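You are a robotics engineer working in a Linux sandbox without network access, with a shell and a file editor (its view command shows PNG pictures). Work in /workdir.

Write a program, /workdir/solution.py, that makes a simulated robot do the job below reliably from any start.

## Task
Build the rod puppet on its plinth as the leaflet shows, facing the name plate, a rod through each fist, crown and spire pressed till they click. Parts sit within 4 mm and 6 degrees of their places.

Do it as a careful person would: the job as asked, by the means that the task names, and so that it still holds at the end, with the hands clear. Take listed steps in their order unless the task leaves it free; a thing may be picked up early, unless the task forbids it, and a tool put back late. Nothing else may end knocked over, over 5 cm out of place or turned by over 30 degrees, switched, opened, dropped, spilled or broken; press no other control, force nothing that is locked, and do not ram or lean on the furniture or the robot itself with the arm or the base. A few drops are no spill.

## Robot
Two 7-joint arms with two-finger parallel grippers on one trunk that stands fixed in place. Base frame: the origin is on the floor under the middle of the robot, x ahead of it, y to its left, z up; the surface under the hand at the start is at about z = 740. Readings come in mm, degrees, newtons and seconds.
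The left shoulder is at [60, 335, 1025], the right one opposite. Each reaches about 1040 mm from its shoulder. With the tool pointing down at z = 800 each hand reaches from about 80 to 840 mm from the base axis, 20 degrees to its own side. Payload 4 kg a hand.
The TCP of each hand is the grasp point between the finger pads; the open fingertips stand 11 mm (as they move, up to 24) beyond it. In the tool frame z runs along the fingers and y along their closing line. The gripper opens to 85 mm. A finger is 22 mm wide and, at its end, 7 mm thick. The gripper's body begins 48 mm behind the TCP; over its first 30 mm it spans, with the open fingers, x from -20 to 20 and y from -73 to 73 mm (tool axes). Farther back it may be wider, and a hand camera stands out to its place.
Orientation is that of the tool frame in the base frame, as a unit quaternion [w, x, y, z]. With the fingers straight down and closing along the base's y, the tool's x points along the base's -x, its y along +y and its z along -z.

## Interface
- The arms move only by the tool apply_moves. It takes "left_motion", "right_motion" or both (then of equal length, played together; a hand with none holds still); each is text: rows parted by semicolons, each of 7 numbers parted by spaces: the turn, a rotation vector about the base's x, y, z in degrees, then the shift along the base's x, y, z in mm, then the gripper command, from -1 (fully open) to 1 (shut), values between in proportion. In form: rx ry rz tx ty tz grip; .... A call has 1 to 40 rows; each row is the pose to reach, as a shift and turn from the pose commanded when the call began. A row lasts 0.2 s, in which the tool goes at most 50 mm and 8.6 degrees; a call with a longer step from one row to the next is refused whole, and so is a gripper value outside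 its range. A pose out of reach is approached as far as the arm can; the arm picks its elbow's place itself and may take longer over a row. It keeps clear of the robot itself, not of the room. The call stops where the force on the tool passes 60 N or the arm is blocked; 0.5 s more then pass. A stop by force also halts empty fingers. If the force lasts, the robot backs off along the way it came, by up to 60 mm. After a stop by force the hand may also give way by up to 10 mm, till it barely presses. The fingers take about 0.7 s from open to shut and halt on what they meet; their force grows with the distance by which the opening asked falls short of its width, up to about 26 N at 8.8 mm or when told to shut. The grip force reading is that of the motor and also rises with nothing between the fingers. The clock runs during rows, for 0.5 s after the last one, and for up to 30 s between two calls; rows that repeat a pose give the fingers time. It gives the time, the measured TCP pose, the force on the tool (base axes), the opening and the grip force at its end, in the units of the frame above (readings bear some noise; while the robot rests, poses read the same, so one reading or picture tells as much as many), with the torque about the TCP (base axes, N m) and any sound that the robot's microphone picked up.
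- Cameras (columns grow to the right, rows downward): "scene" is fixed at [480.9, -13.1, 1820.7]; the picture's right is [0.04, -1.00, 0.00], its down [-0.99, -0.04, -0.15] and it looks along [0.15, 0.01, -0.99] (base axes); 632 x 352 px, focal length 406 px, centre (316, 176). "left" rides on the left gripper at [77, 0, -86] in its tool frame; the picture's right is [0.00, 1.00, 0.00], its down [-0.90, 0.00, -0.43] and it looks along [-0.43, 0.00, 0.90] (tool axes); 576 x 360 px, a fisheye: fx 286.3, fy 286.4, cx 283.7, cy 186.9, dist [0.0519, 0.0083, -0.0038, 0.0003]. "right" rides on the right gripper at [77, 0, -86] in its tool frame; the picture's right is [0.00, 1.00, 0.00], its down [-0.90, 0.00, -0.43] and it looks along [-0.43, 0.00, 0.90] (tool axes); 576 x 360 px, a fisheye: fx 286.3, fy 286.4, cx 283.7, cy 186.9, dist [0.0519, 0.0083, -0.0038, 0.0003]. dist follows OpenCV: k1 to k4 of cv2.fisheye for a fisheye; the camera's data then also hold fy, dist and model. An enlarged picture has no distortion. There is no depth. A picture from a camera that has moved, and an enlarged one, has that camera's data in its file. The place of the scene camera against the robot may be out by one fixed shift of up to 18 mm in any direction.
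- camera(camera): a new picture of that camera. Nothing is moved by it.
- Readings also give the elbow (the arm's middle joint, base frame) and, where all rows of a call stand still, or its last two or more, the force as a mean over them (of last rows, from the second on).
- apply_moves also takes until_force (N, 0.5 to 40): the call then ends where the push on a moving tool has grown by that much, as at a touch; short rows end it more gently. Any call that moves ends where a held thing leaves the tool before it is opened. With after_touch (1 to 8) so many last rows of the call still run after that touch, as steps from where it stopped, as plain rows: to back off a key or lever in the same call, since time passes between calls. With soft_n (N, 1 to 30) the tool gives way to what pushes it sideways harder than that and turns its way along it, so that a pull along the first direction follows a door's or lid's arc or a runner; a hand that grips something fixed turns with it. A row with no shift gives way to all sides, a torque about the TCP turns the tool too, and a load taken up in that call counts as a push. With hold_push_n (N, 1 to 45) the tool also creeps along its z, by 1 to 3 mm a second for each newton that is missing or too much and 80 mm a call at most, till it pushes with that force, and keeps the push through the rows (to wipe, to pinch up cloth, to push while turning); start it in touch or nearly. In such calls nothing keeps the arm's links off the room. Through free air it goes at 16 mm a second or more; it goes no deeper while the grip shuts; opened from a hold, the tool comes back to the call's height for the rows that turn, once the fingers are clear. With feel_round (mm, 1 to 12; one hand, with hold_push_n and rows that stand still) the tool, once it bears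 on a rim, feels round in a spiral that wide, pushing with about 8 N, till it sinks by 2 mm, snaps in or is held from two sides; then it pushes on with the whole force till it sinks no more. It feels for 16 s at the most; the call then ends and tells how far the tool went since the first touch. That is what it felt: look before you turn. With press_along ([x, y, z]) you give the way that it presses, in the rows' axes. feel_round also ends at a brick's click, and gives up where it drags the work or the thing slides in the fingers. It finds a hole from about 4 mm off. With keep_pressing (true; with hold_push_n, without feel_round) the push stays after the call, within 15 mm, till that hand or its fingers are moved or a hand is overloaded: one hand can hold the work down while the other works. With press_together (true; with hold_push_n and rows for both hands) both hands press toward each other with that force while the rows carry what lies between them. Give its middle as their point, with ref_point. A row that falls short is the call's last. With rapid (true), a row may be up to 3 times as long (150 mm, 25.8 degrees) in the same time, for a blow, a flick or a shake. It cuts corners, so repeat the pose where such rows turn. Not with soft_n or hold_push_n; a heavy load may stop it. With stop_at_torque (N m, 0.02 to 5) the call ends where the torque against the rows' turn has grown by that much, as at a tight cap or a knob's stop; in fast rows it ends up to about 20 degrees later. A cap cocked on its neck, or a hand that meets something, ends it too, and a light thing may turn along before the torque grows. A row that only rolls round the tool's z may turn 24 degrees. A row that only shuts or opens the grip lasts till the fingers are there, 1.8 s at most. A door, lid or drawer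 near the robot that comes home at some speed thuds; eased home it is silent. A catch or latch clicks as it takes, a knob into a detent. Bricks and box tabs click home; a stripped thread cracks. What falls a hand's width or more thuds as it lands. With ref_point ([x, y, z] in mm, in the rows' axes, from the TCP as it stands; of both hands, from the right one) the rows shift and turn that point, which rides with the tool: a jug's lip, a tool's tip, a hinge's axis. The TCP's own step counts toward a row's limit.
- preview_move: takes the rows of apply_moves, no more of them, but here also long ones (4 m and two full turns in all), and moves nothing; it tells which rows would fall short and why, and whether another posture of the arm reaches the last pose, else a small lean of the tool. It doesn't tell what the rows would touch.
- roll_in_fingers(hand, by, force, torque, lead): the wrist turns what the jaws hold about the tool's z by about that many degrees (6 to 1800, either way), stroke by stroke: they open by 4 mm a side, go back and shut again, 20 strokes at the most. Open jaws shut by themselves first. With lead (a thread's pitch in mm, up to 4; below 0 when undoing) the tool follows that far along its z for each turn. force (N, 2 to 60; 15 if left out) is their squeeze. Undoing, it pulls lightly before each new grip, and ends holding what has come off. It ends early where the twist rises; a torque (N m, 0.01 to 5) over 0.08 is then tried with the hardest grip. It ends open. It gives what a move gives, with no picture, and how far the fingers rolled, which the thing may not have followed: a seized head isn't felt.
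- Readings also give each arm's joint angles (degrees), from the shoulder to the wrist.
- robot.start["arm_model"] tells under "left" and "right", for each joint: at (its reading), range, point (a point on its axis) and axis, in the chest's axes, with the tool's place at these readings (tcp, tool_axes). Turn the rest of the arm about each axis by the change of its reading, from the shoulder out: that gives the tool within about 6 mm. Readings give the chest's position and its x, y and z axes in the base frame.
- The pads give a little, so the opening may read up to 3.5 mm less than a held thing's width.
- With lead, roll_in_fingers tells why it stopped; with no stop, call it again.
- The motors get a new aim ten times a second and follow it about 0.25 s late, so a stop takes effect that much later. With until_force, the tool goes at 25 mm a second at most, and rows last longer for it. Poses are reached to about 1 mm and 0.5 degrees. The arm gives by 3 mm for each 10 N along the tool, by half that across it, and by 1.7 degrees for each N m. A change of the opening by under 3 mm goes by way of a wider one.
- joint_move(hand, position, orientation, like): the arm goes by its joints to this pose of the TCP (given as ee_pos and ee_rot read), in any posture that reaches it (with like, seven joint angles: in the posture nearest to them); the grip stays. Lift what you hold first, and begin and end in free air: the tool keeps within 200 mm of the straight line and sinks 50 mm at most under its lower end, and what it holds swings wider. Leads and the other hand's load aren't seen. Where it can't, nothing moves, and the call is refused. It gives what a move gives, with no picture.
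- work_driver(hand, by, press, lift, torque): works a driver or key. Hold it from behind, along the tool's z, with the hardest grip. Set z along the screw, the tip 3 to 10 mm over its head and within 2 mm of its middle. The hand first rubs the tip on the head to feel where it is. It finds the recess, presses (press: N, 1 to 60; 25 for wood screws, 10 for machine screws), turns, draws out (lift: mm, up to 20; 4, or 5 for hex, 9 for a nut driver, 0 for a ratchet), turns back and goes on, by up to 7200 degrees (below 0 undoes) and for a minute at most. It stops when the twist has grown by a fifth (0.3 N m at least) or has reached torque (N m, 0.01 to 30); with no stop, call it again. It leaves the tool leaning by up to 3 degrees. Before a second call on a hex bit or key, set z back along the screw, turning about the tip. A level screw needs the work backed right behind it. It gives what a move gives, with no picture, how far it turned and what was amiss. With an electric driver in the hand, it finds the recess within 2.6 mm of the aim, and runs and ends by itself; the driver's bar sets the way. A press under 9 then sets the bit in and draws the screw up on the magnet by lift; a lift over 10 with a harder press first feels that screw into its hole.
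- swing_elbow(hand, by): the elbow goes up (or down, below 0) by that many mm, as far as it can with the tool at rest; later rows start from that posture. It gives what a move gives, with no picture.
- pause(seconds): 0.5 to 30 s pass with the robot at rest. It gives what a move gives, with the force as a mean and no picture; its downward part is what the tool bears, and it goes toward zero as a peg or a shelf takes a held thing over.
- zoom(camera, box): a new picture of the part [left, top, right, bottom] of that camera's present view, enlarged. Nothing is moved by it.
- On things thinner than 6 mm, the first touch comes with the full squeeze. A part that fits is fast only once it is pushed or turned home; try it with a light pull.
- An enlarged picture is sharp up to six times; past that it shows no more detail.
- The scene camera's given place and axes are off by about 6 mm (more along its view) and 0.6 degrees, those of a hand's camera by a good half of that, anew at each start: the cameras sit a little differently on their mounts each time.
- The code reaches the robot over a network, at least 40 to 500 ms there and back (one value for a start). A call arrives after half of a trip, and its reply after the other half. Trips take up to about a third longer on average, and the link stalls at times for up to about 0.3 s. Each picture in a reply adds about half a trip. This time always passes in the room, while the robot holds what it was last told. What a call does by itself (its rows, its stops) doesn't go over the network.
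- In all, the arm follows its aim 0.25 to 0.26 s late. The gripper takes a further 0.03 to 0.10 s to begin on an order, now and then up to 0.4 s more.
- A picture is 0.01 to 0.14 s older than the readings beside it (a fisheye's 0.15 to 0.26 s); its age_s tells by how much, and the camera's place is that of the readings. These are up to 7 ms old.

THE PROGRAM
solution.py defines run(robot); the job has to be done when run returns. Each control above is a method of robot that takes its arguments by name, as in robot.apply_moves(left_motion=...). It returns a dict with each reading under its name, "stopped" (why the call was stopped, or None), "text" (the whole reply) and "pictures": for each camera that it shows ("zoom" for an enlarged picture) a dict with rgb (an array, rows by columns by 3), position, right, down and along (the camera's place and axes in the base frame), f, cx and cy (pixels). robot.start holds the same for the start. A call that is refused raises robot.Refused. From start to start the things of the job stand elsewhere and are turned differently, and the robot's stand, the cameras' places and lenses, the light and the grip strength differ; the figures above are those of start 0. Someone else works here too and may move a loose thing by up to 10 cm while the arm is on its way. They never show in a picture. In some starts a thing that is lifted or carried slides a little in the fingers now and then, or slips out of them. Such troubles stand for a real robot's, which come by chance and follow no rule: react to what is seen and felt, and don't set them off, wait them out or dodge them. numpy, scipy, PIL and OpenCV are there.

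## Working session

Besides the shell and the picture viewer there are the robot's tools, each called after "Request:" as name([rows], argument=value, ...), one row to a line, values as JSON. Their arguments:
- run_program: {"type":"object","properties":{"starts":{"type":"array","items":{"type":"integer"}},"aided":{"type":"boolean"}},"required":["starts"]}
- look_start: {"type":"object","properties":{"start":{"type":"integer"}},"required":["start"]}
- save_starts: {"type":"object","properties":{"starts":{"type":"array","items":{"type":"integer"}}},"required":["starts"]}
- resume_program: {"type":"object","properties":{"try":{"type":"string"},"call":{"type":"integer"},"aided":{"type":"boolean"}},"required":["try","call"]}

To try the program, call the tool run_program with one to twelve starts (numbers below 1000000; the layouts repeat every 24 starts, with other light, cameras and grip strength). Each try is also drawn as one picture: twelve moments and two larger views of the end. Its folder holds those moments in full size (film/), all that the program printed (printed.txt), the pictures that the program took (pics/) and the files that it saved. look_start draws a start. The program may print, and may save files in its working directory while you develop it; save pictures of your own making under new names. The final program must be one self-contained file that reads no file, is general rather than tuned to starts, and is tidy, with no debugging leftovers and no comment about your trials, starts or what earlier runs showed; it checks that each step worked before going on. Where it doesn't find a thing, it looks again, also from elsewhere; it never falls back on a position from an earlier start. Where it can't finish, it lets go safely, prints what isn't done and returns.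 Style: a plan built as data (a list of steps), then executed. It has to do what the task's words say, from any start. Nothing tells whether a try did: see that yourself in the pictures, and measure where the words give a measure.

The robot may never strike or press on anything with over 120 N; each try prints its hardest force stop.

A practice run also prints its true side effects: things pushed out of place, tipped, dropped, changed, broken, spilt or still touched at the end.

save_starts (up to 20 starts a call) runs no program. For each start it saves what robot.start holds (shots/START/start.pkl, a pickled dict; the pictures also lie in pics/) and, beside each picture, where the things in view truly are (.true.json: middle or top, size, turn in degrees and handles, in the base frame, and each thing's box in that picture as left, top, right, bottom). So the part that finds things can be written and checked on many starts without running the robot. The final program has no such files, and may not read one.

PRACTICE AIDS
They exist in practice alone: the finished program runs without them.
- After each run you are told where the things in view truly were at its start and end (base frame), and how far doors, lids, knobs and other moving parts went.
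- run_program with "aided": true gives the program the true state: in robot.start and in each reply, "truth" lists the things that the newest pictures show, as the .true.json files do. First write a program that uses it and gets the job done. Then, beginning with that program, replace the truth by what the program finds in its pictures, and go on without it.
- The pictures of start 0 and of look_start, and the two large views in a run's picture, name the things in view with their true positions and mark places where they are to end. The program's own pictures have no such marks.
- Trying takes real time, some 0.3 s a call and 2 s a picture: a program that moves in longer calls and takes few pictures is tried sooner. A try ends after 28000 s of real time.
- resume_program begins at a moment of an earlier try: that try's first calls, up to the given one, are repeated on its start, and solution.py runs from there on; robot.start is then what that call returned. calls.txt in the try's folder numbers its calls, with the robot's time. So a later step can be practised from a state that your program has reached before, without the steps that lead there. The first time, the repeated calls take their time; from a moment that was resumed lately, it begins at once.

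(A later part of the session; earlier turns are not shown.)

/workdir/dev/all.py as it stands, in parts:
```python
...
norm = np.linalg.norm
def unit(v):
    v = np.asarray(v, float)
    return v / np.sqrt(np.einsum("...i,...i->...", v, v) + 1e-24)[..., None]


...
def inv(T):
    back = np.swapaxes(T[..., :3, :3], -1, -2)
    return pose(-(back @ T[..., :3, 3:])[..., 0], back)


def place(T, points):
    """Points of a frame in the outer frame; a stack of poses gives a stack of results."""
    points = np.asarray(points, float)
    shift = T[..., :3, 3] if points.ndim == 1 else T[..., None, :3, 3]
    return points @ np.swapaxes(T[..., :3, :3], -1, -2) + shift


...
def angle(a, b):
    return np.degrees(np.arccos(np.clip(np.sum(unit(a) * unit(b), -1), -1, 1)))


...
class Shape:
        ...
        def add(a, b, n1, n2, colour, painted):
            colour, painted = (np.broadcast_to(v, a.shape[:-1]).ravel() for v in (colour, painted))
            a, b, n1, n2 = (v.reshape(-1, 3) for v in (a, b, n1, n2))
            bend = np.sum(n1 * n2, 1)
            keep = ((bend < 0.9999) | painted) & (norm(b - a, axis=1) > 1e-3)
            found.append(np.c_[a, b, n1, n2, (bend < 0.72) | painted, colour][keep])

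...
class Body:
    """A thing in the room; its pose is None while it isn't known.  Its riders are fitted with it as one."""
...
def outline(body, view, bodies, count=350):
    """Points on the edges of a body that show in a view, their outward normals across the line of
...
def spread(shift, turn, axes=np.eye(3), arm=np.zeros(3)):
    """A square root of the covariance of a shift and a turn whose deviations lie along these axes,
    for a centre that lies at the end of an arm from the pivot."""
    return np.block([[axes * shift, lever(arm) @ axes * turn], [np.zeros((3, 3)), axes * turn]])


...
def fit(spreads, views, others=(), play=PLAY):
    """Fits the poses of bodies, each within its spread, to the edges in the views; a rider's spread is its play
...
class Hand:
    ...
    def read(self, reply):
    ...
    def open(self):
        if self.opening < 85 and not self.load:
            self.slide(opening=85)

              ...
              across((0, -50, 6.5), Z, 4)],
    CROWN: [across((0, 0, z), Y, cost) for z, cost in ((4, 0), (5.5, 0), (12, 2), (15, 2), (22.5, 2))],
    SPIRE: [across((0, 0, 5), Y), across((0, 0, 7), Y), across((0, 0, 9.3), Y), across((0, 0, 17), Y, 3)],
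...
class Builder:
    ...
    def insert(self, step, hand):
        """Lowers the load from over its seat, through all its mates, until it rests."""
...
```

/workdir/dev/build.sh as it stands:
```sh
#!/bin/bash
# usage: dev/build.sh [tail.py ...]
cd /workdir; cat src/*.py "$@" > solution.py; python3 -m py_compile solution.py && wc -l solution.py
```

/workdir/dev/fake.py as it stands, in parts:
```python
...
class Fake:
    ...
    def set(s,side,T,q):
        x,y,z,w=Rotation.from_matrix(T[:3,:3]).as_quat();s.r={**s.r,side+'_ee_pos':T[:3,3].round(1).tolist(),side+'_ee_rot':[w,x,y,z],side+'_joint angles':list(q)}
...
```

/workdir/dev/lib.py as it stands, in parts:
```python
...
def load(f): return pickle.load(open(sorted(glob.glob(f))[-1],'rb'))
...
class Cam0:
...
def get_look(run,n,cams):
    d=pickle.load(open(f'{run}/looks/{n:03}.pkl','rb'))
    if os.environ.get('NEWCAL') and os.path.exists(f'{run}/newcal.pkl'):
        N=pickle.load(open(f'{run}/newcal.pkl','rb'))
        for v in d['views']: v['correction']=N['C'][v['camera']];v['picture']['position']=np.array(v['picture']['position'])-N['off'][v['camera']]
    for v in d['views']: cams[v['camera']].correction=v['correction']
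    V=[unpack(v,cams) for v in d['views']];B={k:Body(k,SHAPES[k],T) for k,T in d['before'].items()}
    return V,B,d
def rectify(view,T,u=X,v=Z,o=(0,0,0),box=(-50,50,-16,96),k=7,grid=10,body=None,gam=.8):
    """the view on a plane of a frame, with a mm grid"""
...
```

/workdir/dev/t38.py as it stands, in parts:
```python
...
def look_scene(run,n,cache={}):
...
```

```bash
cd /workdir && cat src/95_work.py
```

```text
# -------------------------------------------------------------------------------------------- work

HOVER, CLOSE, NEAR, ENTRY = 38.0, 12.0, 5.0, 6.0
MOST_HANDOVERS, ATTEMPTS = 3, 9
TOUCH, CLICK_FORCES = 4.0, (12, 20, 30)
WELL, HOPELESS = (2.2, 3.5), 30
SIGHTLINES = heading(np.arange(-120, 121, 20)[:, None], [-15, -30, -45, -60]).reshape(-1, 3)
GLANCES = (0, -27, 27)
MEETING_SPOTS = np.array([(540, 0, 1060), (520, 110, 1000), (520, -110, 1000), (560, 0, 1150)])
TRAY_MOVES = np.array(list(itertools.product((0, -25, -50, -75, -100, -125, 25), (0, -30, 30, -60, 60),
                                             (0, -14, 14, -28, 28))))
RIDERS = {CENTRE_ROD: (TORSO, COLLAR), TORSO: (WING,)}
TAPS = [(0, 0, 0), (0, 0, 0), (1.4, 0, 0), (-1.4, 0, 0), (0, 1.4, 0), (0, -1.4, 0)]


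def in_hand(hand, scale=1.0):
    """How far a load may sit otherwise in the fingers than it is thought to."""
    arm = hand.load.centre - hand.tool[:3, 3]
    return scale * spread([2.5, 1.2, 2.5], np.array([4, 5, 4]) * min(1, 60 / (norm(arm) + 1)), hand.tool[:3, :3], arm)


def leverage(tools):
    """What it costs that these grasps lie off a tenon's axis, where a push on it tilts it."""
    return norm(place(tools, 14 * Z)[:, :2], axis=-1) / 10


def likeness(a, b):
    """How nearly two lines of sight agree, in space or as seen from above."""
    return max(abs(unit(a) @ unit(b)), abs(unit(a[:2]) @ unit(b[:2])))


def offset(shape, T, seat):
    """How far a part at this pose is from a seat, in mm and degrees."""
    turn = angle(T[:3, 2], seat[:3, 2]) if shape.round else gap(T, seat)[1]
    return norm(place(T, shape.centre) - place(seat, shape.centre)), turn


@dataclass
class Offer:
    """The grasps by which a hand can take a part; for each its ways there, their costs and the cost of going on."""
    hand: Hand
    part: Body
    tools: np.ndarray
    widths: np.ndarray
    ways: np.ndarray
    costs: np.ndarray
    onward: np.ndarray

    @property
    def totals(self):
        return self.costs + self.onward[:, None]


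class Builder:
    """Carries out the steps of the plan."""

    def __init__(self, robot):
        self.setbacks = Trouble, robot.Refused, ValueError
        self.scene = Scene(robot, [Body(step.name, step.shape) for step in PLAN])
        self.hands, self.plinth = self.scene.hands, self.scene.plinth
        self.bodies = {body.name: body for body in self.scene.things}
        self.rng = np.random.default_rng(0)
        self.troubles, self.doubts, self.tray_homes, self.clicked = {Lost}, 0, {}, set()

    def seat(self, step):
        return self.plinth.pose @ step.seat

    def others(self, *bodies):
        return [b for b in self.scene.known if b not in bodies]

    @property
    def seen_well(self):
        """The match that will do: the less the oftener the present step has gone wrong."""
        return max(SEEN_WELL - 0.05 * self.doubts, FOUND)

    def varied(self, costs):
        """The costs, shaken the more the oftener the present step has gone wrong."""
        return costs + min(self.doubts, 3) * self.rng.random(np.shape(costs))

    # Choosing hands and grasps

    def placings(self, step, hand, tools, widths):
        """The ways to fit a part by these grasps, and their costs."""
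        ways, costs = place_ways(hand, step.shape, self.seat(step), step.rise + HOVER, tools, widths,
                                 self.others(self.bodies[step.name]))
        return ways, costs + step.tenon * leverage(tools)[:, None]

    def placings_as_held(self, step, hand):
        return [v[0] for v in self.placings(step, hand, inv(hand.hold)[None], [hand.width])]

    def takings(self, step, hand, handovers):
        """The best grasps by which a hand could fit a part, or pass it on for so many more handovers:
        tool poses, openings and costs."""
        tools, widths, costs = grasps(step.shape)
        if not handovers:
            costs = costs + self.placings(step, hand, tools, widths)[1].min(1)
        turns = spins(step.shape)[::3]
        rows = shortlist(tools, costs, 60 // min(len(turns), 4), 2.2 if handovers else 1)
        tools, widths, costs = tools[rows], widths[rows], costs[rows]
        if handovers:
            costs = costs + passing_costs(tools, widths, *self.takings(step, hand.other, handovers - 1))
        rows = np.repeat(np.flatnonzero(np.isfinite(costs)), len(turns))
        return np.tile(turns, (len(rows) // len(turns), 1, 1)) @ tools[rows], widths[rows], costs[rows]

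    def lift(self, step, part):
        """How far a part has to be raised to come free."""
        return max(LIFT, step.rise + HOVER) if norm((part.pose - self.seat(step))[:2, 3]) < 10 else LIFT

    def pickings(self, step, parts=None):
        """The offer of a hand and one of the parts with which a step goes best."""
        parts, offers = parts or [p for p in self.scene.loose if p.shape is step.shape], []
        if not parts:
            raise Lost(f"the {step.name} wasn't found")
        for part, hand in itertools.product(parts, self.hands):
            tools, widths, own = grasps_for(part)
            ways, costs = pick_ways(hand, part, self.lift(step, part), tools, widths, self.scene.known)
            costs += self.varied(own)[:, None]
            if len(rows := shortlist(tools, costs.min(1), 500, 0.4)):
                onward = self.placings(step, hand, tools[rows], widths[rows])[1].min(1)
                offers.append(Offer(hand, part, tools[rows], widths[rows], ways[rows], costs[rows], onward))
        for handovers, hand in itertools.product(range(MOST_HANDOVERS), self.hands):
            best = min([offer.totals.min() for offer in offers], default=0)
            least = (handovers + 1) * (HANDOVER_COST + 3) + 4 * handovers
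            hopeful = [offer for offer in offers if offer.hand is hand and offer.costs.min() + least < best]
            takings = hopeful and self.takings(step, hand.other, handovers)
            for offer in hopeful:
                rows = shortlist(offer.tools, offer.costs.min(1), 30)
                passing = passing_costs(offer.tools[rows], offer.widths[rows], *takings)
                offer.onward[rows] = np.minimum(offer.onward[rows], passing)
        if not any(np.isfinite(offer.totals).any() for offer in offers):
            raise NoWay(f"no hand can pick up the {step.name}")
        return min(offers, key=lambda offer: offer.totals.min())

    # The second hand as an eye

    @staticmethod
    def best_way(hand, ways, costs):
        """The number of the way that a hand would take, and its spheres along it."""
        for best, _, spheres in hand.choices(ways, costs, MARGIN):
            return best, spheres
        raise NoWay(f"the {hand.side} hand finds no clear way")

    def watch(self, hand, sights, spheres, rival=None):
        """Puts a hand clear of the other's spheres along its way, where its camera has a good view of
        some bodies, each given with a point that matters.  It looks across the view of a rival eye,
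        or else across its own present one."""
        focus = np.mean([point for _, point in sights], 0)
        busy = swept(spheres, 45)
        solids = self.others(hand.other.load, *(body for body, _ in sights))
        now, patches = hand.camera.pose, []
        known_sight, weight = (focus - now[:3, 3], 7) if rival is None else (focus - rival, 3.5)
        for body, point in sights:
            points, normals = place(body.pose, body.shape.surface[0][:1500]), body.shape.surface[1][:1500]
            near = np.argsort(norm(points - point, axis=1))[:300:5]
            patches.append((points[near], normals[near] @ body.pose[:3, :3].T))

        def blindness(eye):
            if rival is None and angle(focus - eye, known_sight) < 32:
                return np.inf
            cost = weight * likeness(focus - eye, known_sight)
            for points, normals in patches:
                facing = np.sum(normals * unit(eye - points), 1) > 0.2
                cost += 6 * np.mean(np.r_[hidden((points + 3 * normals)[facing], eye, solids, spheres[0]), 1])
            crossing = max((focus - eye)[1] * hand.chain.outward, 0)
            return cost + abs(angle(eye - focus, Z) - 60) / 25 + max(norm(focus - eye), 300) / 250 + crossing / 150

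        poses = hand.viewpoints(focus, SIGHTLINES, [250, 330, 430], GLANCES).reshape(-1, 12 * len(GLANCES), 4, 4)
        poses = poses[hand.reaches(poses.reshape(-1, 1, 4, 4)).reshape(len(poses), -1).any(1)]
        costs = self.varied([blindness(eye) for eye in (poses[:, 0] @ hand.camera.mount)[:, :3, 3]])
        poses, costs = poses.reshape(-1, 4, 4), np.add.outer(costs, np.tile(np.abs(GLANCES) / 50, 12)).ravel()
        if (angle(focus - now[:3, 3], now[:3, :3] @ rot(X * 14) @ Z) < 25 and apart(hand.spheres(), busy) > 0
                and not self.doubts):
            poses, costs = np.concatenate([poses, hand.tool[None]]), np.r_[costs, blindness(now[:3, 3]) - 1.5]
        hand.open()
        try:
            self.scene.go(hand, poses[:, None], costs, 15, busy)
        except NoWay:
            hand.park(busy)

    # Taking hold

    def grip(self, hand, part, grasp, width):
        """From a little way back, closes the fingers on a part."""
        way, missed = backed(part.pose @ grasp, [40, 20, 8, 0]), Trouble if part is hand.other.load else Lost
        if finger_room(way[None], width + FINGER_PLAY, self.others(part))[0] < -1:
            raise Trouble(f"the fingers have no room at the {part.name}")
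        hand.slide(way[0], width + FINGER_PLAY, step=12, settle=3)
        hand.slide(way[2], step=4, settle=0, until_force=5)
        for _ in range(4):
            stopped = hand.slide(shifted(way[3], -hand.lag), step=2, until_force=5)["stopped"]
            if stopped or gap(hand.tool, way[3])[0] < 1.2:
                break
        if gap(hand.tool, way[3])[0] > 3:
            hand.slide(way[0], step=8)
            raise missed(f"the fingers met something on their way to the {part.name}")
        hand.slide(opening=0)
        if not max(width - 5, EMPTY) < hand.width < width + 1.6:
            hand.slide(opening=max(width, hand.width) + FINGER_PLAY, settle=3)
            hand.slide(way[0], step=8)
            raise missed(f"the fingers didn't close on the {part.name}")
        hand.load, hand.hold, hand.clicked = part, inv(hand.tool) @ part.pose, False

    def approach(self, hand, thing, ways, widths, costs):
        """Goes the cheapest of the ways to a thing and looks at it from close by.  Gives the grasp and its width."""
        ways, widths, costs = ways.reshape(-1, 3, 4, 4), np.repeat(widths, costs.size // len(widths)), costs.ravel()
        hand.open()
        best, spheres = self.best_way(hand, ways, costs)
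        site = ways[best, 1, :3, 3]
        self.watch(hand.other, [(thing, site)], spheres, (ways[best, 0] @ hand.camera.mount)[:3, 3])
        near = [b for b in self.scene.loose if norm((b.centre - site)[:2]) < 230]
        if near and not self.doubts:
            for body in self.scene.missed(self.scene.pictures(extent(*near)), near):
                raise Lost(f"the {body.name} isn't where it was")
        best = self.scene.go(hand, ways, costs)
        grasp, views = inv(thing.pose) @ ways[best, 1], self.scene.pictures(extent(thing, margin=12))
        if (self.scene.locate({thing: spread([2.5, 2.5, 1.5], [2, 2, 3])}, views)[thing].match < self.seen_well
                or self.scene.missed(views, [thing])):
            raise Lost(f"the {thing.name} isn't where it was")
        if thing in self.scene.loose:
            ground(thing)
        return grasp, widths[best]

    def pick(self, step, parts=None):
        """Picks up a part for the step, and tells which hand has it."""
        try:
            offer = self.pickings(step, parts)
        except NoWay:
            self.make_room(step)
            offer = self.pickings(step, parts)
        hand, part = offer.hand, self.bodies[step.name]
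        part.pose, offer.part.pose = offer.part.pose, part.pose
        lift = self.lift(step, part)
        self.grip(hand, part, *self.approach(hand, part, offer.ways, offer.widths, offer.totals))
        hand.slide(shifted(hand.aim, lift * Z), step=6)
        return hand

    # Sliding a tray

    def make_room(self, step):
        """Slides a tray as little as will let a hand get at a part that stands on it or lies by it."""
        offers = []
        for part, tray in itertools.product(self.scene.loose, self.scene.trays):
            if part.shape is not step.shape or tray.pose is None or tray.distance(part.centre) > 70:
                continue
            tools, widths, own = grasps_for(part)
            room = finger_room(backed(part.pose @ tools, [0]), widths, [])
            rows = shortlist(tools, np.where((room > 1) | step.shape.round, own, np.inf), 90)
            tools, widths = tools[rows], widths[rows]
            onward = {hand: own[rows] + self.placings(step, hand, tools, widths)[1].min(1, initial=2 * HANDOVER_COST)
                      for hand in self.hands}
            cargo = [tray, *self.scene.riders(tray)]
            for x, y, turn in TRAY_MOVES[1:]:
                move = shifted(turned(np.eye(4), Z * turn, tray.centre), [x, y, 0])
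                cost = math.hypot(x, y) / 25 + abs(turn) / 14
                if cost + 4 < min((offer[0] for offer in offers), default=np.inf) and self.slides_freely(cargo, move):
                    after = {b: Body(b.name, b.shape, move @ b.pose) if b in cargo else b for b in self.scene.known}
                    costs = [pick_ways(hand, after[part], LIFT, tools, widths, after.values())[1].min(1) + onward[hand]
                             for hand in self.hands]
                    cost += self.varied(np.min(costs))
                    offers += [(cost, tray, move @ tray.pose)] * bool(np.isfinite(cost))
        for _, tray, target in sorted(offers, key=lambda offer: offer[0])[:6]:
            with contextlib.suppress(NoWay):
                self.tray_homes.setdefault(tray, tray.pose)
                return self.slide_tray(tray, target)
        raise Lost(f"no hand can get at the {step.name}")

    def slides_freely(self, cargo, move):
        """Whether a tray and what it carries stay on the table and come no nearer than 8 mm to anything."""
        points, tray = np.vstack([place(body.pose, body.shape.cloud) for body in cargo]), cargo[0].pose
        way = place(between(tray, move @ tray, [0, 0.25, 0.5, 0.75, 1]) @ inv(tray), points)
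        rooms = (clearance(way, [body], 8.0, False) for body in self.others(*cargo))
        return (Evidence([], [], self.scene.table).overhang(way[-1]).max() < 0
                and all(room[1:].min() >= room[0] for room in rooms))

    def slide_tray(self, tray, target):
        """Slides a tray by one of its posts to this pose."""
        cargo, (tools, widths, own) = [tray, *self.scene.riders(tray)], grasps(tray.shape)
        there, back = (np.stack([backed(T, [BACK_OFF])[:, 0], T, U], 1)
                       for T, U in itertools.permutations([tray.pose @ tools, target @ tools]))
< truncated lines 281-440 >
... step, hand):
        """The hand's spheres as they are now, with its load seated, and drawn back from there."""
        down = Z * (self.seat(step) - hand.load.pose)[2, 3]
        return moved(pose([0 * Z, down, down - BACK_OFF * hand.tool[:3, 2]]), hand.spheres(loaded=False))

    def line_up(self, step, hand, mate, twice):
        """Brings the load's tip close over the place where it enters the mate."""
        for scale, height in ((1, CLOSE), (0.6, NEAR), (0.4, NEAR), (0.4, NEAR)):
            views, doubt = self.sight(step, hand, mate, scale)
            wanted = self.entry(step, mate) @ pose(height * Z)
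            miss, turn = place(wanted, step.tip) - place(hand.load.pose, step.tip), gap(wanted, hand.load.pose)[1]
            if norm(miss[:2]) < 2 + doubt and abs(miss[2]) < 15 and turn < 2.5:
                break
            if turn > 6 and np.isinf(self.placings_as_held(step, hand)[1].min()):
                raise Trouble(f"the {step.name} has turned in the fingers")
            hand.carry(wanted, step=3, until_force=step.touch)
            views = ()
        gate = place(self.entry(step, mate), step.tip)
        one_sided = mate.shape is FOREARM and likeness(*(gate - h.camera.pose[:3, 3] for h in self.hands)) > 0.7
        for again in (twice or one_sided, False):
            if again or doubt > (0.27 if step.tenon else 0.45):
                with contextlib.suppress(NoWay):
                    self.watch(hand.other, [(hand.load, gate), (mate, gate)], self.way_on(step, hand))
                views, doubt = self.sight(step, hand, mate, 0.7, views)
                doubt *= 0.7
        hand.carry(self.entry(step, mate) @ pose(NEAR * Z), step=2, until_force=step.touch)

    def lower(self, hand, target, step, idle, slack, force):
        """Lowers the load to a pose, giving way to what pushes it aside.  Tells whether it came within
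        the slack of it, and by how much it gave way."""
        give = np.zeros(3)
        for _ in range(6):
            stopped = hand.carry(shifted(target, give), step=step, until_force=force)["stopped"]
            if not stopped or hand.load.pose[2, 3] - target[2, 3] < slack:
                return True, give
            hand.rest()
            side = (hand.force - idle) * [1, 1, 0]
            if norm(side) < 2.2 or norm(give) > 4:
                break
            give = give + unit(side) * np.clip(0.2 * norm(side), 0.6, 1.5)
            hand.slide(shifted(hand.aim, 0.5 * Z + unit(side) * 0.6), step=1)
            step = min(step, 2)
        return False, give

    def enter(self, step, hand, mate):
        """Gets the load's tip into the mate; gives the force on the free hand and how far it was led aside."""
        for attempt, tap in enumerate(np.array(TAPS)):
            self.line_up(step, hand, mate, attempt == 1)
            entry = shifted(self.entry(step, mate), tap)
            hand.carry(entry @ pose(2 * Z), step=1, until_force=step.touch)
            hand.rest()
            idle, depth = hand.force, 4 if step.clicks else ENTRY
            done, give = self.lower(hand, entry @ pose(-depth * Z), 0.55, idle, 1.3, step.touch)
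            if done and (step.tenon or mate.shape is FOREARM):
                self.sight(step, hand, mate, 1)
                entry = self.entry(step, mate)
                sunk = place(hand.load.pose, step.tip) - place(entry, step.tip)
                done, give = sunk[2] < -3 and norm(sunk[:2]) < 3.5, sunk * [1, 1, 0] - tap
            if done:
                return idle, tap + give
            hand.carry(entry @ pose(NEAR * Z), step=2)
        raise Trouble(f"the {step.name} doesn't go into the {mate.name}")

    def press(self, step, hand, goal):
        """Presses the load home till it clicks."""
        for force in CLICK_FORCES:
            if not hand.clicked:
                hand.carry(shifted(goal, -(3 + 0.8 * force) * Z), step=0.9, until_force=force)
                hand.slide(pose(hand.tool[:3, 3] + 2 * Z, hand.aim[:3, :3]), step=2)
        if hand.clicked:
            self.clicked.add(step.name)

    def settle(self, step, hand, goal, idle):
        """Takes the load the last of its way; where it sticks, looks, sets it straight and pushes harder."""
        if step.clicks:
            return self.press(step, hand, goal)
        for force in (step.touch, 5, 8):
            beyond = 2 if step.tenon else 4
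            self.lower(hand, shifted(goal, -beyond * Z), 0.7, idle, beyond + 1.5, force)
            if (hand.load.pose - goal)[2, 3] > 1.5:
                self.sight(step, hand, self.bodies[step.mate], 1)
                goal = self.goal(step, self.bodies[step.mate])
            if (rise := (hand.load.pose - goal)[2, 3]) <= 1.5:
                return
            hand.carry(shifted(goal, rise * Z), step=1, until_force=force)
        if rise > 12:
            raise Trouble(f"the {step.name} sticks above its seat")

    def insert(self, step, hand):
        """Lowers the load from over its seat, through all its mates, until it rests."""
        heights = [rise + CLOSE for rise in step.through.values()][1:] + [0]
        for name, height in zip(step.through, heights):
            mate = self.bodies[name]
            idle, give = self.enter(step, hand, mate)
            goal = shifted(self.goal(step, mate), give * (name == "plinth" or step.tenon or step.clicks))
            if (hand.load.pose - goal)[2, 3] > height + 12:
                through, give = self.lower(hand, shifted(goal, (height or 7) * Z), 4, idle, 5, step.touch)
                if height and not through:
                    raise Trouble(f"the {step.name} sticks in the {name}")
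                goal = shifted(goal, give)
        self.settle(step, hand, goal, idle)

    def fit_part(self, step, hand):
        """Carries the load to the puppet, fits it and lets go."""
        part = hand.load
        ways, costs = self.placings_as_held(step, hand)
        best, spheres = self.best_way(hand, ways, costs := self.varied(costs))
        there = Body(part.name, part.shape, ways[best, 0] @ hand.hold)
        sights = [(there, place(there.pose, step.tip))]
        for name, rise in step.through.items():
            sights.append((self.bodies[name], place(self.seat(step), step.tip + rise * Z)))
        own_eye = (ways[best, 0] @ hand.camera.mount)[:3, 3]
        self.watch(hand.other, sights, spheres[:, :len(hand.spheres(loaded=False))], own_eye)
        top = ways[self.scene.go(hand, ways, costs), 0, 2, 3]
        try:
            self.insert(step, hand)
        except Trouble:
            up = shifted(hand.aim, Z * max(top - hand.aim[2, 3], 0))
            if not hand.load or hand.slide(up, step=5, until_force=10)["stopped"]:
                hand.let_go(20)
            raise
        hand.let_go()

    # Checking

    def near_seat(self, step, part):
        return np.all(np.less(offset(step.shape, part.pose, self.seat(step)), (12, 25)))

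    def placed(self, step):
        """Whether a part for the step stands in its mate; if so, it becomes the step's part."""
        part = self.bodies[step.name]
        for found in self.scene.loose:
            if found.shape is step.shape and self.near_seat(step, found):
                part.pose, found.pose = found.pose, part.pose
                return True
        return False

    def sits(self, step, height=4.0, turn=6.0):
        """Whether a part that stands in its mate is far enough down and turned rightly."""
        T = self.bodies[step.name].pose
        return (T is not None and self.bodies[step.mate].pose is not None and (T - self.rest(step))[2, 3] < height
                and (step.shape.round or abs(rotvec(T[:3, :3] @ self.seat(step)[:3, :3].T)[2]) < turn))

    def home(self, step, *limits):
        return self.sits(step, *limits) and (step.name in self.clicked or not step.clicks)

    def check(self, step):
        """Looks whether the part that was let go stands in its mate."""
        part, mate = self.bodies[step.name], self.bodies[next(iter(step.through))]
        views = self.scene.pictures(extent(part, mate, self.plinth), extent(part, margin=20))
        fits = self.scene.locate({part: spread([1.5, 1.5, 2], 2.5), **self.anchors(mate)}, views)
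        if fits[mate].match < FOUND and fits[mate].length > 150:
            raise Lost(f"the {mate.name} doesn't stand in its place")
        if fits[part].match < self.seen_well or not self.near_seat(step, part):
            raise Lost(f"the {step.name} doesn't stand in its place")

    def adjust(self, step):
        """Takes hold of a part where it stands, turns it straight and pushes it home."""
        part, (tools, widths, own) = self.bodies[step.name], grasps(step.shape)
        offers = {hand: pick_ways(hand, part, 0, tools, widths, self.scene.known) for hand in self.hands}
        own = self.varied(own + step.tenon * leverage(tools))[:, None]
        hand = min(offers, key=lambda h: np.min(offers[h][1] + own))
        ways, costs = offers[hand]
        grasp, width = self.approach(hand, part, ways, widths, costs + own)
        if self.home(step, *WELL):
            return
        self.grip(hand, part, grasp, width)
        try:
            hand.rest()
            idle, T = hand.force, part.pose
            turn = 0 if step.shape.round else rotvec(self.seat(step)[:3, :3] @ T[:3, :3].T)[2]
            hand.carry(T := turned(T, Z * turn, T[:3, 3]), step=1, until_force=6)
            self.settle(step, hand, shifted(T, Z * min((self.rest(step) - T)[2, 3], 0)), idle)
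        finally:
            hand.let_go()
        self.check(step)

    def inspect(self):
        """Measures the whole puppet from all the sides that the hands can get to, and forgets the
        parts that aren't there.  The centre rod is hidden by then."""
        views, built = [], self.scene.built
        for azimuth, elevation in ((-55, -25), (-5, -35)):
            for hand in self.hands:
                views += self.scene.visit(hand, place(self.plinth.pose, 150 * Z), azimuth, elevation, extent(*built),
                                          extent(self.plinth, *built), distance=330)
        spreads = {body: spread([1.5, 1.5, 0.7], [1.5, 1.5, 3]) for body in built if body.shape is not CENTRE_ROD}
        fits = self.scene.locate({self.plinth: self.anchor(self.plinth), **spreads}, views)
        for body in self.scene.unless_bearing([b for b in spreads if fits[b].match < FOUND and fits[b].length > 300]):
            body.pose = None

    # Going through the plan

    def free_seat(self, step):
        """Sees to it that the step's mates are there, and draws out a hand rod that would be in its way."""
        if not set(step.through) <= {body.name for body in (self.plinth, *self.scene.built) if body.pose is not None}:
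            raise Lost(f"the {step.mate} isn't ready for the {step.name}")
        for later in PLAN:
            part = self.bodies[later.name]
            if later.covers(step) and (part in self.scene.built or self.placed(later)):
                if later.shape is not HAND_ROD:
                    raise NoWay(f"the {later.name} covers the seat of the {step.name}")
                self.scene.built = [body for body in self.scene.built if body is not part]
                self.set_down(self.pick(later, [part]))
                raise Lost(f"the {later.name} had to come out again")

    def attempt(self, step):
        if not self.placed(step) or self.doubts == 3 and not self.sits(step):
            holder = next((hand for hand in self.hands if hand.load), None)
            if holder and holder.load.name != step.name:
                raise Stuck(f"the {holder.load.name} has to wait")
            self.free_seat(step)
            self.fit_part(step, self.relay(step, holder or self.pick(step)))
            self.check(step)
        for _ in range(2):
            if not self.home(step, *WELL):
                with contextlib.suppress(NoWay):
                    self.adjust(step)
        if not self.sits(step) or not self.home(step) and self.doubts < 2:
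            raise Trouble(f"the {step.name} isn't home")

    def recover(self, due):
        """Gets ready for a new attempt after the troubles that there have been."""
        if NoWay in self.troubles:
            self.scene.park_both()
        for hand in self.hands:
            if hand.load and (Stuck in self.troubles or self.doubts == 6):
                self.set_down(hand)
                self.troubles.add(Lost)
            hand.open()
        if Lost in self.troubles:
            self.scene.survey([(step.shape, step.seat) for step in due])
        self.troubles.clear()

    def carry_out(self, goal):
        """Does a step, and again any earlier one whose part comes off meanwhile.  After a trouble it
        looks again and tries another way."""
        steps, failures = PLAN[:PLAN.index(goal) + 1], Counter()
        while due := [step for step in steps if self.bodies[step.name] not in self.scene.built]:
            step, self.doubts = due[0], failures[due[0].name]
            if self.doubts == ATTEMPTS:
                raise Trouble(f"the {step.name} couldn't be fitted")
            try:
                if self.troubles:
                    self.recover(due)
                else:
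                    self.attempt(step)
                    self.scene.built.append(self.bodies[step.name])
            except self.setbacks as trouble:
                print(f"{step.name}: {trouble}")
                self.troubles.add(type(trouble))
                failures[step.name] += 1
        self.doubts = 0
        try:
            self.put_trays_back()
        except self.setbacks as trouble:
            self.troubles.add(type(trouble))

    def finish(self):
        """Looks the puppet over, and does those steps again whose parts have moved since."""
        self.inspect()
        self.scene.built = [body for body in self.scene.built if self.sits(STEPS[body.name], 3, 4.5)]
        self.carry_out(PLAN[-1])

    def undone(self):
        return [step.name for step in PLAN if self.bodies[step.name] not in self.scene.built or not self.home(step)]

    def stand_clear(self):
        """Lays down what is still held, puts the trays back and takes both hands away."""
        for hand in self.hands * 3:
            with contextlib.suppress(*self.setbacks):
                if hand.load:
                    self.set_down(hand)
        with contextlib.suppress(*self.setbacks):
            self.put_trays_back()
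        for hand in self.hands * 2:
            with contextlib.suppress(*self.setbacks):
                hand.park()


def run(robot):
    builder = Builder(robot)
    try:
        for step in PLAN:
            builder.carry_out(step)
        builder.finish()
    except builder.setbacks as trouble:
        print(f"Stopped, as {trouble}.")
    finally:
        builder.stand_clear()
    undone = builder.undone()
    print("Not done: " + ", ".join(undone) if undone else "The puppet is built.")
```

```bash
cd /workdir && sed -n 281,440p src/95_work.py; python3 - <<'E'
import glob,pickle,numpy as np
R=[r for f in sorted(glob.glob('/tmp/bench/cr1/*.pkl')) for r in pickle.load(open(f,'rb')) if r['mate'] and r['run'][-3:] not in('138','161')]
for k in('old','new'):
    e=np.array([r[k][0] for r in R]);print(k,len(e),e.mean(0).round(2),e.std(0).round(2),np.median(np.hypot(*e[:,:2].T)).round(2),(np.hypot(*e[:,:2].T)>2).sum(),np.mean([r[k][1] for r in R]))
E
```

```text
        costs = {hand: self.varied(own) + way_costs(hand, there, [0], widths, self.others(tray))
                 + way_costs(hand, back, [0], widths, self.others(*cargo)) for hand in self.hands}
        hand = min(costs, key=lambda h: costs[h].min())
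        seats = {body: inv(tray.pose) @ body.pose for body in cargo[1:]}
        self.grip(hand, tray, *self.approach(hand, tray, there, widths, costs[hand]))
        hand.carry(shifted(target, Z * (tray.pose[2, 3] - target[2, 3] + 0.5)), step=3, until_force=15)
        hand.let_go()
        for body, seat in seats.items():
            body.pose = tray.pose @ seat
        evidence = Evidence(self.scene.pictures(extent(*cargo, margin=25)), self.others(*cargo), self.scene.table)
        found = evidence.polish(tray, evidence.weigh(tray, [tray.pose], standing(tray.shape)), standing(tray.shape))
        if found.quality < FOUND:
            raise Lost(f"the {tray.name} can't be made out")
        for body, seat in {**seats, tray: np.eye(4)}.items():
            body.pose = on_table(found.pose) @ seat

    def put_trays_back(self):
        for tray, home in self.tray_homes.items():
            if tray.pose is not None and np.any(np.greater(gap(tray.pose, home), (28, 16))):
                if self.slides_freely([tray, *self.scene.riders(tray)], home @ inv(tray.pose)):
                    self.slide_tray(tray, home)

    # Changing grasps

    def relay(self, step, hand):
        """Passes the load from hand to hand till it is held in a grasp that serves; tells which hand has it."""
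        for passes in range(MOST_HANDOVERS + 1):
            ways, costs = self.placings_as_held(step, hand)
            direct = next((costs[best] for best, _, _ in hand.choices(ways, costs, MARGIN)), np.inf)
            direct += HOPELESS * (self.doubts == 4 and not passes)
            if direct < 16 + 3 * self.doubts:
                break
            for handovers in range(MOST_HANDOVERS):
                tools, widths, costs = self.takings(step, hand.other, handovers)
                costs = self.varied(costs + sharing_costs(inv(hand.hold), hand.width, tools, widths, 3))
                rows = np.argsort(costs)[:min(10, np.sum(costs + HANDOVER_COST < direct))]
                if len(rows) or direct < HOPELESS:
                    break
            if not len(rows):
                if np.isinf(direct):
                    raise Stuck(f"neither hand can fit the {step.name} as it is held")
                break
            hand = self.hand_over(hand, tools[rows], widths[rows], costs[rows])
        return hand

    def make_out(self, hand, earlier=()):
        """Measures how the load sits in the fingers.  Gives the views and the match."""
        views = [*earlier, *self.scene.pictures(extent(hand.load, margin=22))]
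        self.scene.seek_load(hand, views)
        return views, self.scene.locate({hand.load: in_hand(hand)}, views)[hand.load].match

    def hand_over(self, giver, tools, widths, costs):
        """Passes the load to the other hand, which takes it by one of these grasps."""
        taker, part = giver.other, giver.load
        inwards = -giver.chain.outward * np.array([20, 45, 70, 95])
        pointings = heading(inwards[:, None], [10, -15, -40, -65]).reshape(-1, 1, 3)
        turns = axes_from(pointings, np.cross(pointings, Z)) @ rot(Z * np.arange(0, 360, 30.0)[:, None])
        gives = backed(pose(MEETING_SPOTS[:, None], turns.reshape(-1, 3, 3)).reshape(-1, 4, 4), [0, BACK_OFF])
        effort = giver.efforts(gives)[0].min(1)
        gives = gives[np.argsort(effort)[:300]]
        takes = backed(gives[:, :1] @ giver.hold @ tools, [BACK_OFF, 0])
        totals = np.array([taker.efforts(ways)[0].min(1) for ways in takes])
        totals += costs + self.varied(np.zeros((len(takes), 1)))
        totals[clearance(moved(takes[:, :, 0], gripper(85)), self.others(part)) < 15] = np.inf
        busy = swept(self.best_way(giver, gives, totals.min(1))[1], 35)
        taker.open()
        taker.park(busy)
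        meeting = giver.go(gives, totals.min(1), 25)
        best = taker.go(takes[meeting, :, :1], totals[meeting], 3)
        views, match = self.make_out(giver)
        if match < SEEN_WELL:
            self.watch(taker, [(part, part.centre)], giver.spheres(loaded=False)[None])
            if self.make_out(giver, views)[1] < FOUND:
                raise Trouble(f"the {part.name} can't be made out in the fingers")
            best = taker.go(backed(part.pose @ tools, [BACK_OFF]), totals[meeting], 3)
        if np.isinf(sharing_costs(inv(giver.hold), giver.width, tools[[best]], widths[[best]], 1)[0]):
            raise Trouble(f"the {part.name} has slid in the fingers")
        self.grip(taker, part, tools[best], widths[best])
        giver.let_go()
        return taker

    def set_down(self, hand):
        """Lays the load on a free spot of the table."""
        part, shape = hand.load, hand.load.shape
        overhang = Evidence([], [], self.scene.table).overhang
        turns = rot(Z * self.rng.uniform(0, 360, (9000, 1))) @ np.tile(rests(shape), (30, 1, 1))
        places = self.rng.choice(SPOTS[overhang(SPOTS) < -40], len(turns)) - turns @ shape.centre
        drops = self.rng.choice([0, 0, 10, 25], len(turns))
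        places[:, 2] = TABLE_Z + drops - (turns[:, 2] @ shape.cloud.T).min(1)
        points = place(pose(places, turns), shape.surface[0][:40])
        free = (overhang(points).max(1) < -40) & (clearance(points, self.others(part), 35.0, False) > 30)
        if not free.any():
            raise NoWay(f"there is no room to lay the {part.name} down")
        places, turns, drops = (v[free][:2500] for v in (places, turns, drops))
        at = pose(places, turns) @ inv(hand.hold)
        ways = np.stack([shifted(at, 45 * Z), at, backed(at, [BACK_OFF])[:, 0]], 1)
        costs = way_costs(hand, ways, [0, 20], np.full(len(ways), hand.width), self.others(part))
        hand.other.park(hand.spheres())
        best = hand.go(ways, costs + drops / 2 + norm(places - WORK_AREA, axis=1) / 60)
        hand.slide(shifted(ways[best, 1], 12 * Z), step=4, until_force=TOUCH)
        hand.slide(shifted(hand.aim, -20 * Z), step=1, until_force=TOUCH)
        hand.let_go()

    # Fitting a part

    def rest(self, step):
        """The step's seat on what carries it, as that stands now."""
        carrier = self.bodies[step.mate] if step.tenon else self.plinth
        return carrier.pose @ inv(SEATS[carrier.name]) @ step.seat

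    def anchor(self, body, scale=1.0):
        """Takes a built part to rest on its seat, and tells how far its play may have taken it from there."""
        if body is self.plinth:
            return spread([1.5, 1.5, 0.5], [0.1, 0.1, 0.5]) * scale
        step = STEPS[body.name]
        aside, above = norm(step.position[:2]), step.position[2]
        upright = body.shape in (TORSO, HEAD, CROWN)
        body.pose = pose(self.rest(step)[:3, 3], rot(swing(body.pose[:3, 2], Z) * upright) @ body.pose[:3, :3])
        body.riders = [b for b in self.scene.built if b.shape in RIDERS.get(body.shape, ()) and b.pose is not None]
        for rider in body.riders:
            T = body.pose @ inv(step.seat) @ SEATS[rider.name]
            spun = pose(T[:3, 3], rot(swing(rider.pose[:3, 2], T[:3, 2])) @ rider.pose[:3, :3])
            rider.pose = T if STEPS[rider.name].tenon else spun
        tilt = 0.6 if upright else 1.5 * scale
        return spread([0.6 + above / 150 + aside / 60] * 2 + [0.5 + aside / 80], [tilt, tilt, 4 * scale],
                      arm=body.centre - body.pose[:3, 3])

    def anchors(self, mate, scale=1.0):
        """The spreads of a mate, of the plinth and of what is plugged into the mate and shows its turn."""
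        spreads = {body: self.anchor(body, scale) for body in (mate, self.plinth)}
        return spreads | {b: spread(0.5, 1, arm=b.centre - b.pose[:3, 3]) for b in mate.riders if STEPS[b.name].tenon}

    def entry(self, step, mate):
        """The pose at which the part's tip just meets its mate as that stands now."""
        met = mate.pose @ inv(SEATS[mate.name]) @ shifted(step.seat, step.through[mate.name] * Z)
        spun = self.bodies[step.name].pose if step.shape.round else self.seat(step)
        return met if step.tenon else pose(met[:3, 3], rot(swing(spun[:3, 2], Z)) @ spun[:3, :3])

    def goal(self, step, mate):
        """The pose at which the part sits in its mate, with the mate drawn straight as far as it is loose."""
        T, seat = self.entry(step, mate) @ pose(-step.through[mate.name] * Z), self.seat(step)
        if step.tenon:
            return turned(T, Z * rotvec(seat[:3, :3] @ T[:3, :3].T)[2], mate.pose[:3, 3])
        return T if step.clicks else shifted(T, (seat - T)[:3, 3] * [1, 1, 0])

    def sight(self, step, hand, mate, scale, earlier=()):
        """Measures the load against its mate.  Gives the views and the doubt that is left, in mm."""
        part, gate, anchors = hand.load, place(self.entry(step, mate), step.tip), self.anchors(mate, scale)
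        joint = np.vstack([box_round(point, 32, 70) for point in (gate, place(part.pose, step.tip))])
        views = [*earlier, *self.scene.pictures(extent(part, *mate.group, self.plinth), joint)]
        if scale >= 1:
            self.scene.seek_load(hand, views)
        fits = self.scene.locate({part: in_hand(hand, scale), **anchors}, views)
        for body in (part, mate):
            if fits[body].match < self.seen_well and fits[body].length > 150:
                raise (Trouble if body is part else Lost)(f"the {body.name} can't be made out")
        errors = fits[part].errors_at(place(part.pose, step.tip)) - fits[mate].errors_at(gate)
        return views, norm(errors[:2], 2)

    def way_on(self, step, hand):
old 71 [ 0.21 -0.44  0.35] [1.24 1.07 0.64] 1.06 17 1.0032681943778032
new 71 [-0.26 -0.29 -0.12] [0.91 0.86 0.47] 1.16 6 0.6832458852734161
```

```bash
cd /workdir && python3 - <<'E'
import sys;sys.path.insert(0,'dev');from ed import *
sub(G,'((4, 0), (5.5, 0), (12, 2), (15, 2), (22.5, 2))','((4.5, 0), (6, 0), (12, 2), (15, 2), (22.5, 2))')
E
cat > dev/t57.py <<'E'
# close views of round parts with the model refitted in each view
from t38 import *
ims=[]
for name,box,k0 in (('spire',(-16,16,-5,35),12.5),('collar',(-20,20,-14,22),10),('belt',(-25,25,-14,31),8)):
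    out=[]
    for run in sorted(glob.glob('runs/029*')+glob.glob('runs/030*')):
        L=open(run+'/log.txt').read()
        for n in map(int,re.findall(rf'look (\d+): {name} m=',L)):
            V,B,d=get_look(run,n,{k:Cam0(k) for k in('left','right')});x=Body(name,SHAPES[name],d['after'][name])
            for k,v in enumerate(V):
                e=place(inv(x.pose),v.eye)-5*Z
                if v.lens['f']/norm(e)>3.5 and len(outline(x,v,[x])[0])>60: out.append((abs(90-angle(e,Z)),run[5:],n,k))
    out.sort();seen=set();row=[]
    for el,r,n,k in out:
        if r in seen: continue
        seen.add(r);b,V,d=look_scene(r,n);x=b.bodies[name];x.pose=d['after'][name];v=V[k]
        for s in (1.5,.6): f=fit({x:spread(s,s)},[v],[])[x]
        e=place(inv(x.pose),v.eye);print(name,r,n,k,round(f.match,2),round(el));row.append(rectify(v,x.pose,unit(np.cross(Z,e)),Z,box=box,k=k0,body=x)[:,:400])
        if len(row)==4: break
    ims.append(np.hstack(row))
cv2.imwrite('dev/t.png',np.vstack(ims)[...,::-1])
E
python3 dev/t57.py
```

```text
spire 030_start201 84 3 0.74 9
spire 029_start170 78 2 0.74 10
spire 029_start176 80 3 0.72 10
spire 030_start197 94 3 0.82 10
collar 029_start174 28 1 0.8 11
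collar 030_start212 29 1 0.81 12
collar 030_start201 31 3 0.9 13
collar 029_start185 30 0 0.86 18
belt 030_start197 13 6 0.86 11
belt 030_start204 13 7 0.92 11
belt 029_start170 13 6 0.86 12
belt 029_start176 12 0 0.9 13
```

View /workdir/dev/t.png

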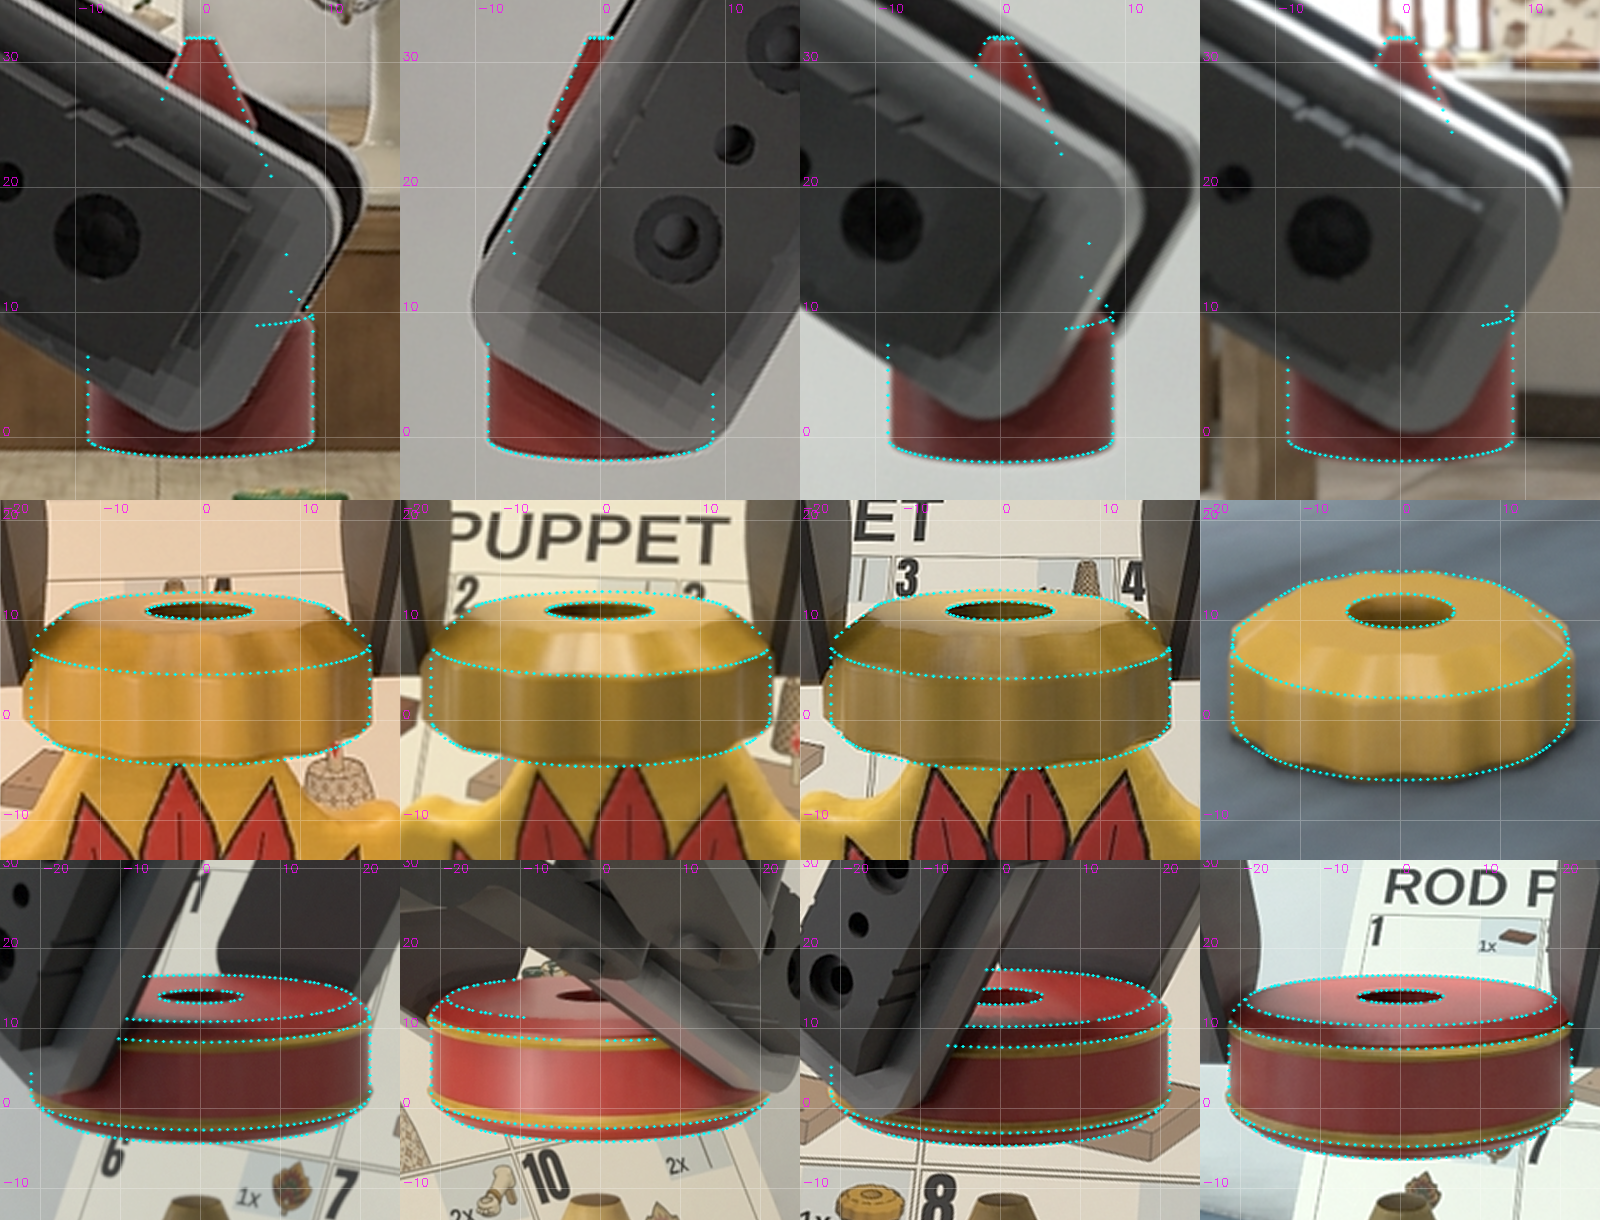

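```bash
cd /workdir && dev/build.sh dev/tail.py && cat dev/par.sh && (python3 dev/replay.py 030_start206 > /tmp/r1.txt 2>&1 & python3 dev/replay.py 030_start202 > /tmp/r2.txt 2>&1; wait); grep -i -E "crown|lost|miss|Error" /tmp/r1.txt /tmp/r2.txt | cut -c1-200 | head -20; tail -3 /tmp/r1.txt /tmp/r2.txt | cut -c1-600; dev/par.sh 13,14 10 12 1 7 2>&1 | tail -20 | cut -c1-250
```

```text
2952 solution.py
#!/bin/bash
# usage: par.sh STEPS starts...
steps=$1; shift; cd /workdir; printf '%s\n' "$@" | xargs -P2 -I{} sh -c "timeout 500 python3 dev/smoke.py {} $steps > /tmp/sm{}.txt 2>&1"; for s in "$@"; do grep -v ^total /tmp/sm$s.txt | sed 's/-0 /0 /g; s/\[ /[/g; s/  */ /g; s/\.\]/]/g'; done
/tmp/r1.txt:runs/030_start206 55s missing [] errors {}
/tmp/r2.txt:runs/030_start202 71s missing [] errors {}
10 crown cpu 15 sim 46 l at[-2 3 24] z[0.4 -0.8 -0.5] y[-0.9 -0.5 0 ] w42
10 spire cpu 6 sim 48 l at[-3 -12 23] z[0.2 0.8 -0.5] y[1 -0.3 0 ] w18
12 crown cpu 15 sim 54 l at[3 -2 24] z[-0.8 0.4 -0.5] y[0.5 0.9 0 ] w42
12 spire cpu 6 sim 52 r at[11 6 23] z[-0.7 -0.4 -0.5] y[-0.5 0.9 0 ] w18
1 crown cpu 15 sim 53 r at[1 -3 24] z[-0.2 0.8 -0.5] y[1 0.3 0 ] w42
1 spire cpu 4 sim 43 l at[-6 -11 23] z[0.4 0.7 -0.5] y[0.9 -0.5 0 ] w18
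7 crown cpu 11 sim 71 l at[-2 -2 24] z[0.6 0.6 -0.5] y[0.7 -0.7 0 ] w42
7 spire cpu 5 sim 40 l at[0 8 26] z[0 -0.7 -0.7] y[-1 0 0] w18
tail: option used in invalid context -- 3
```

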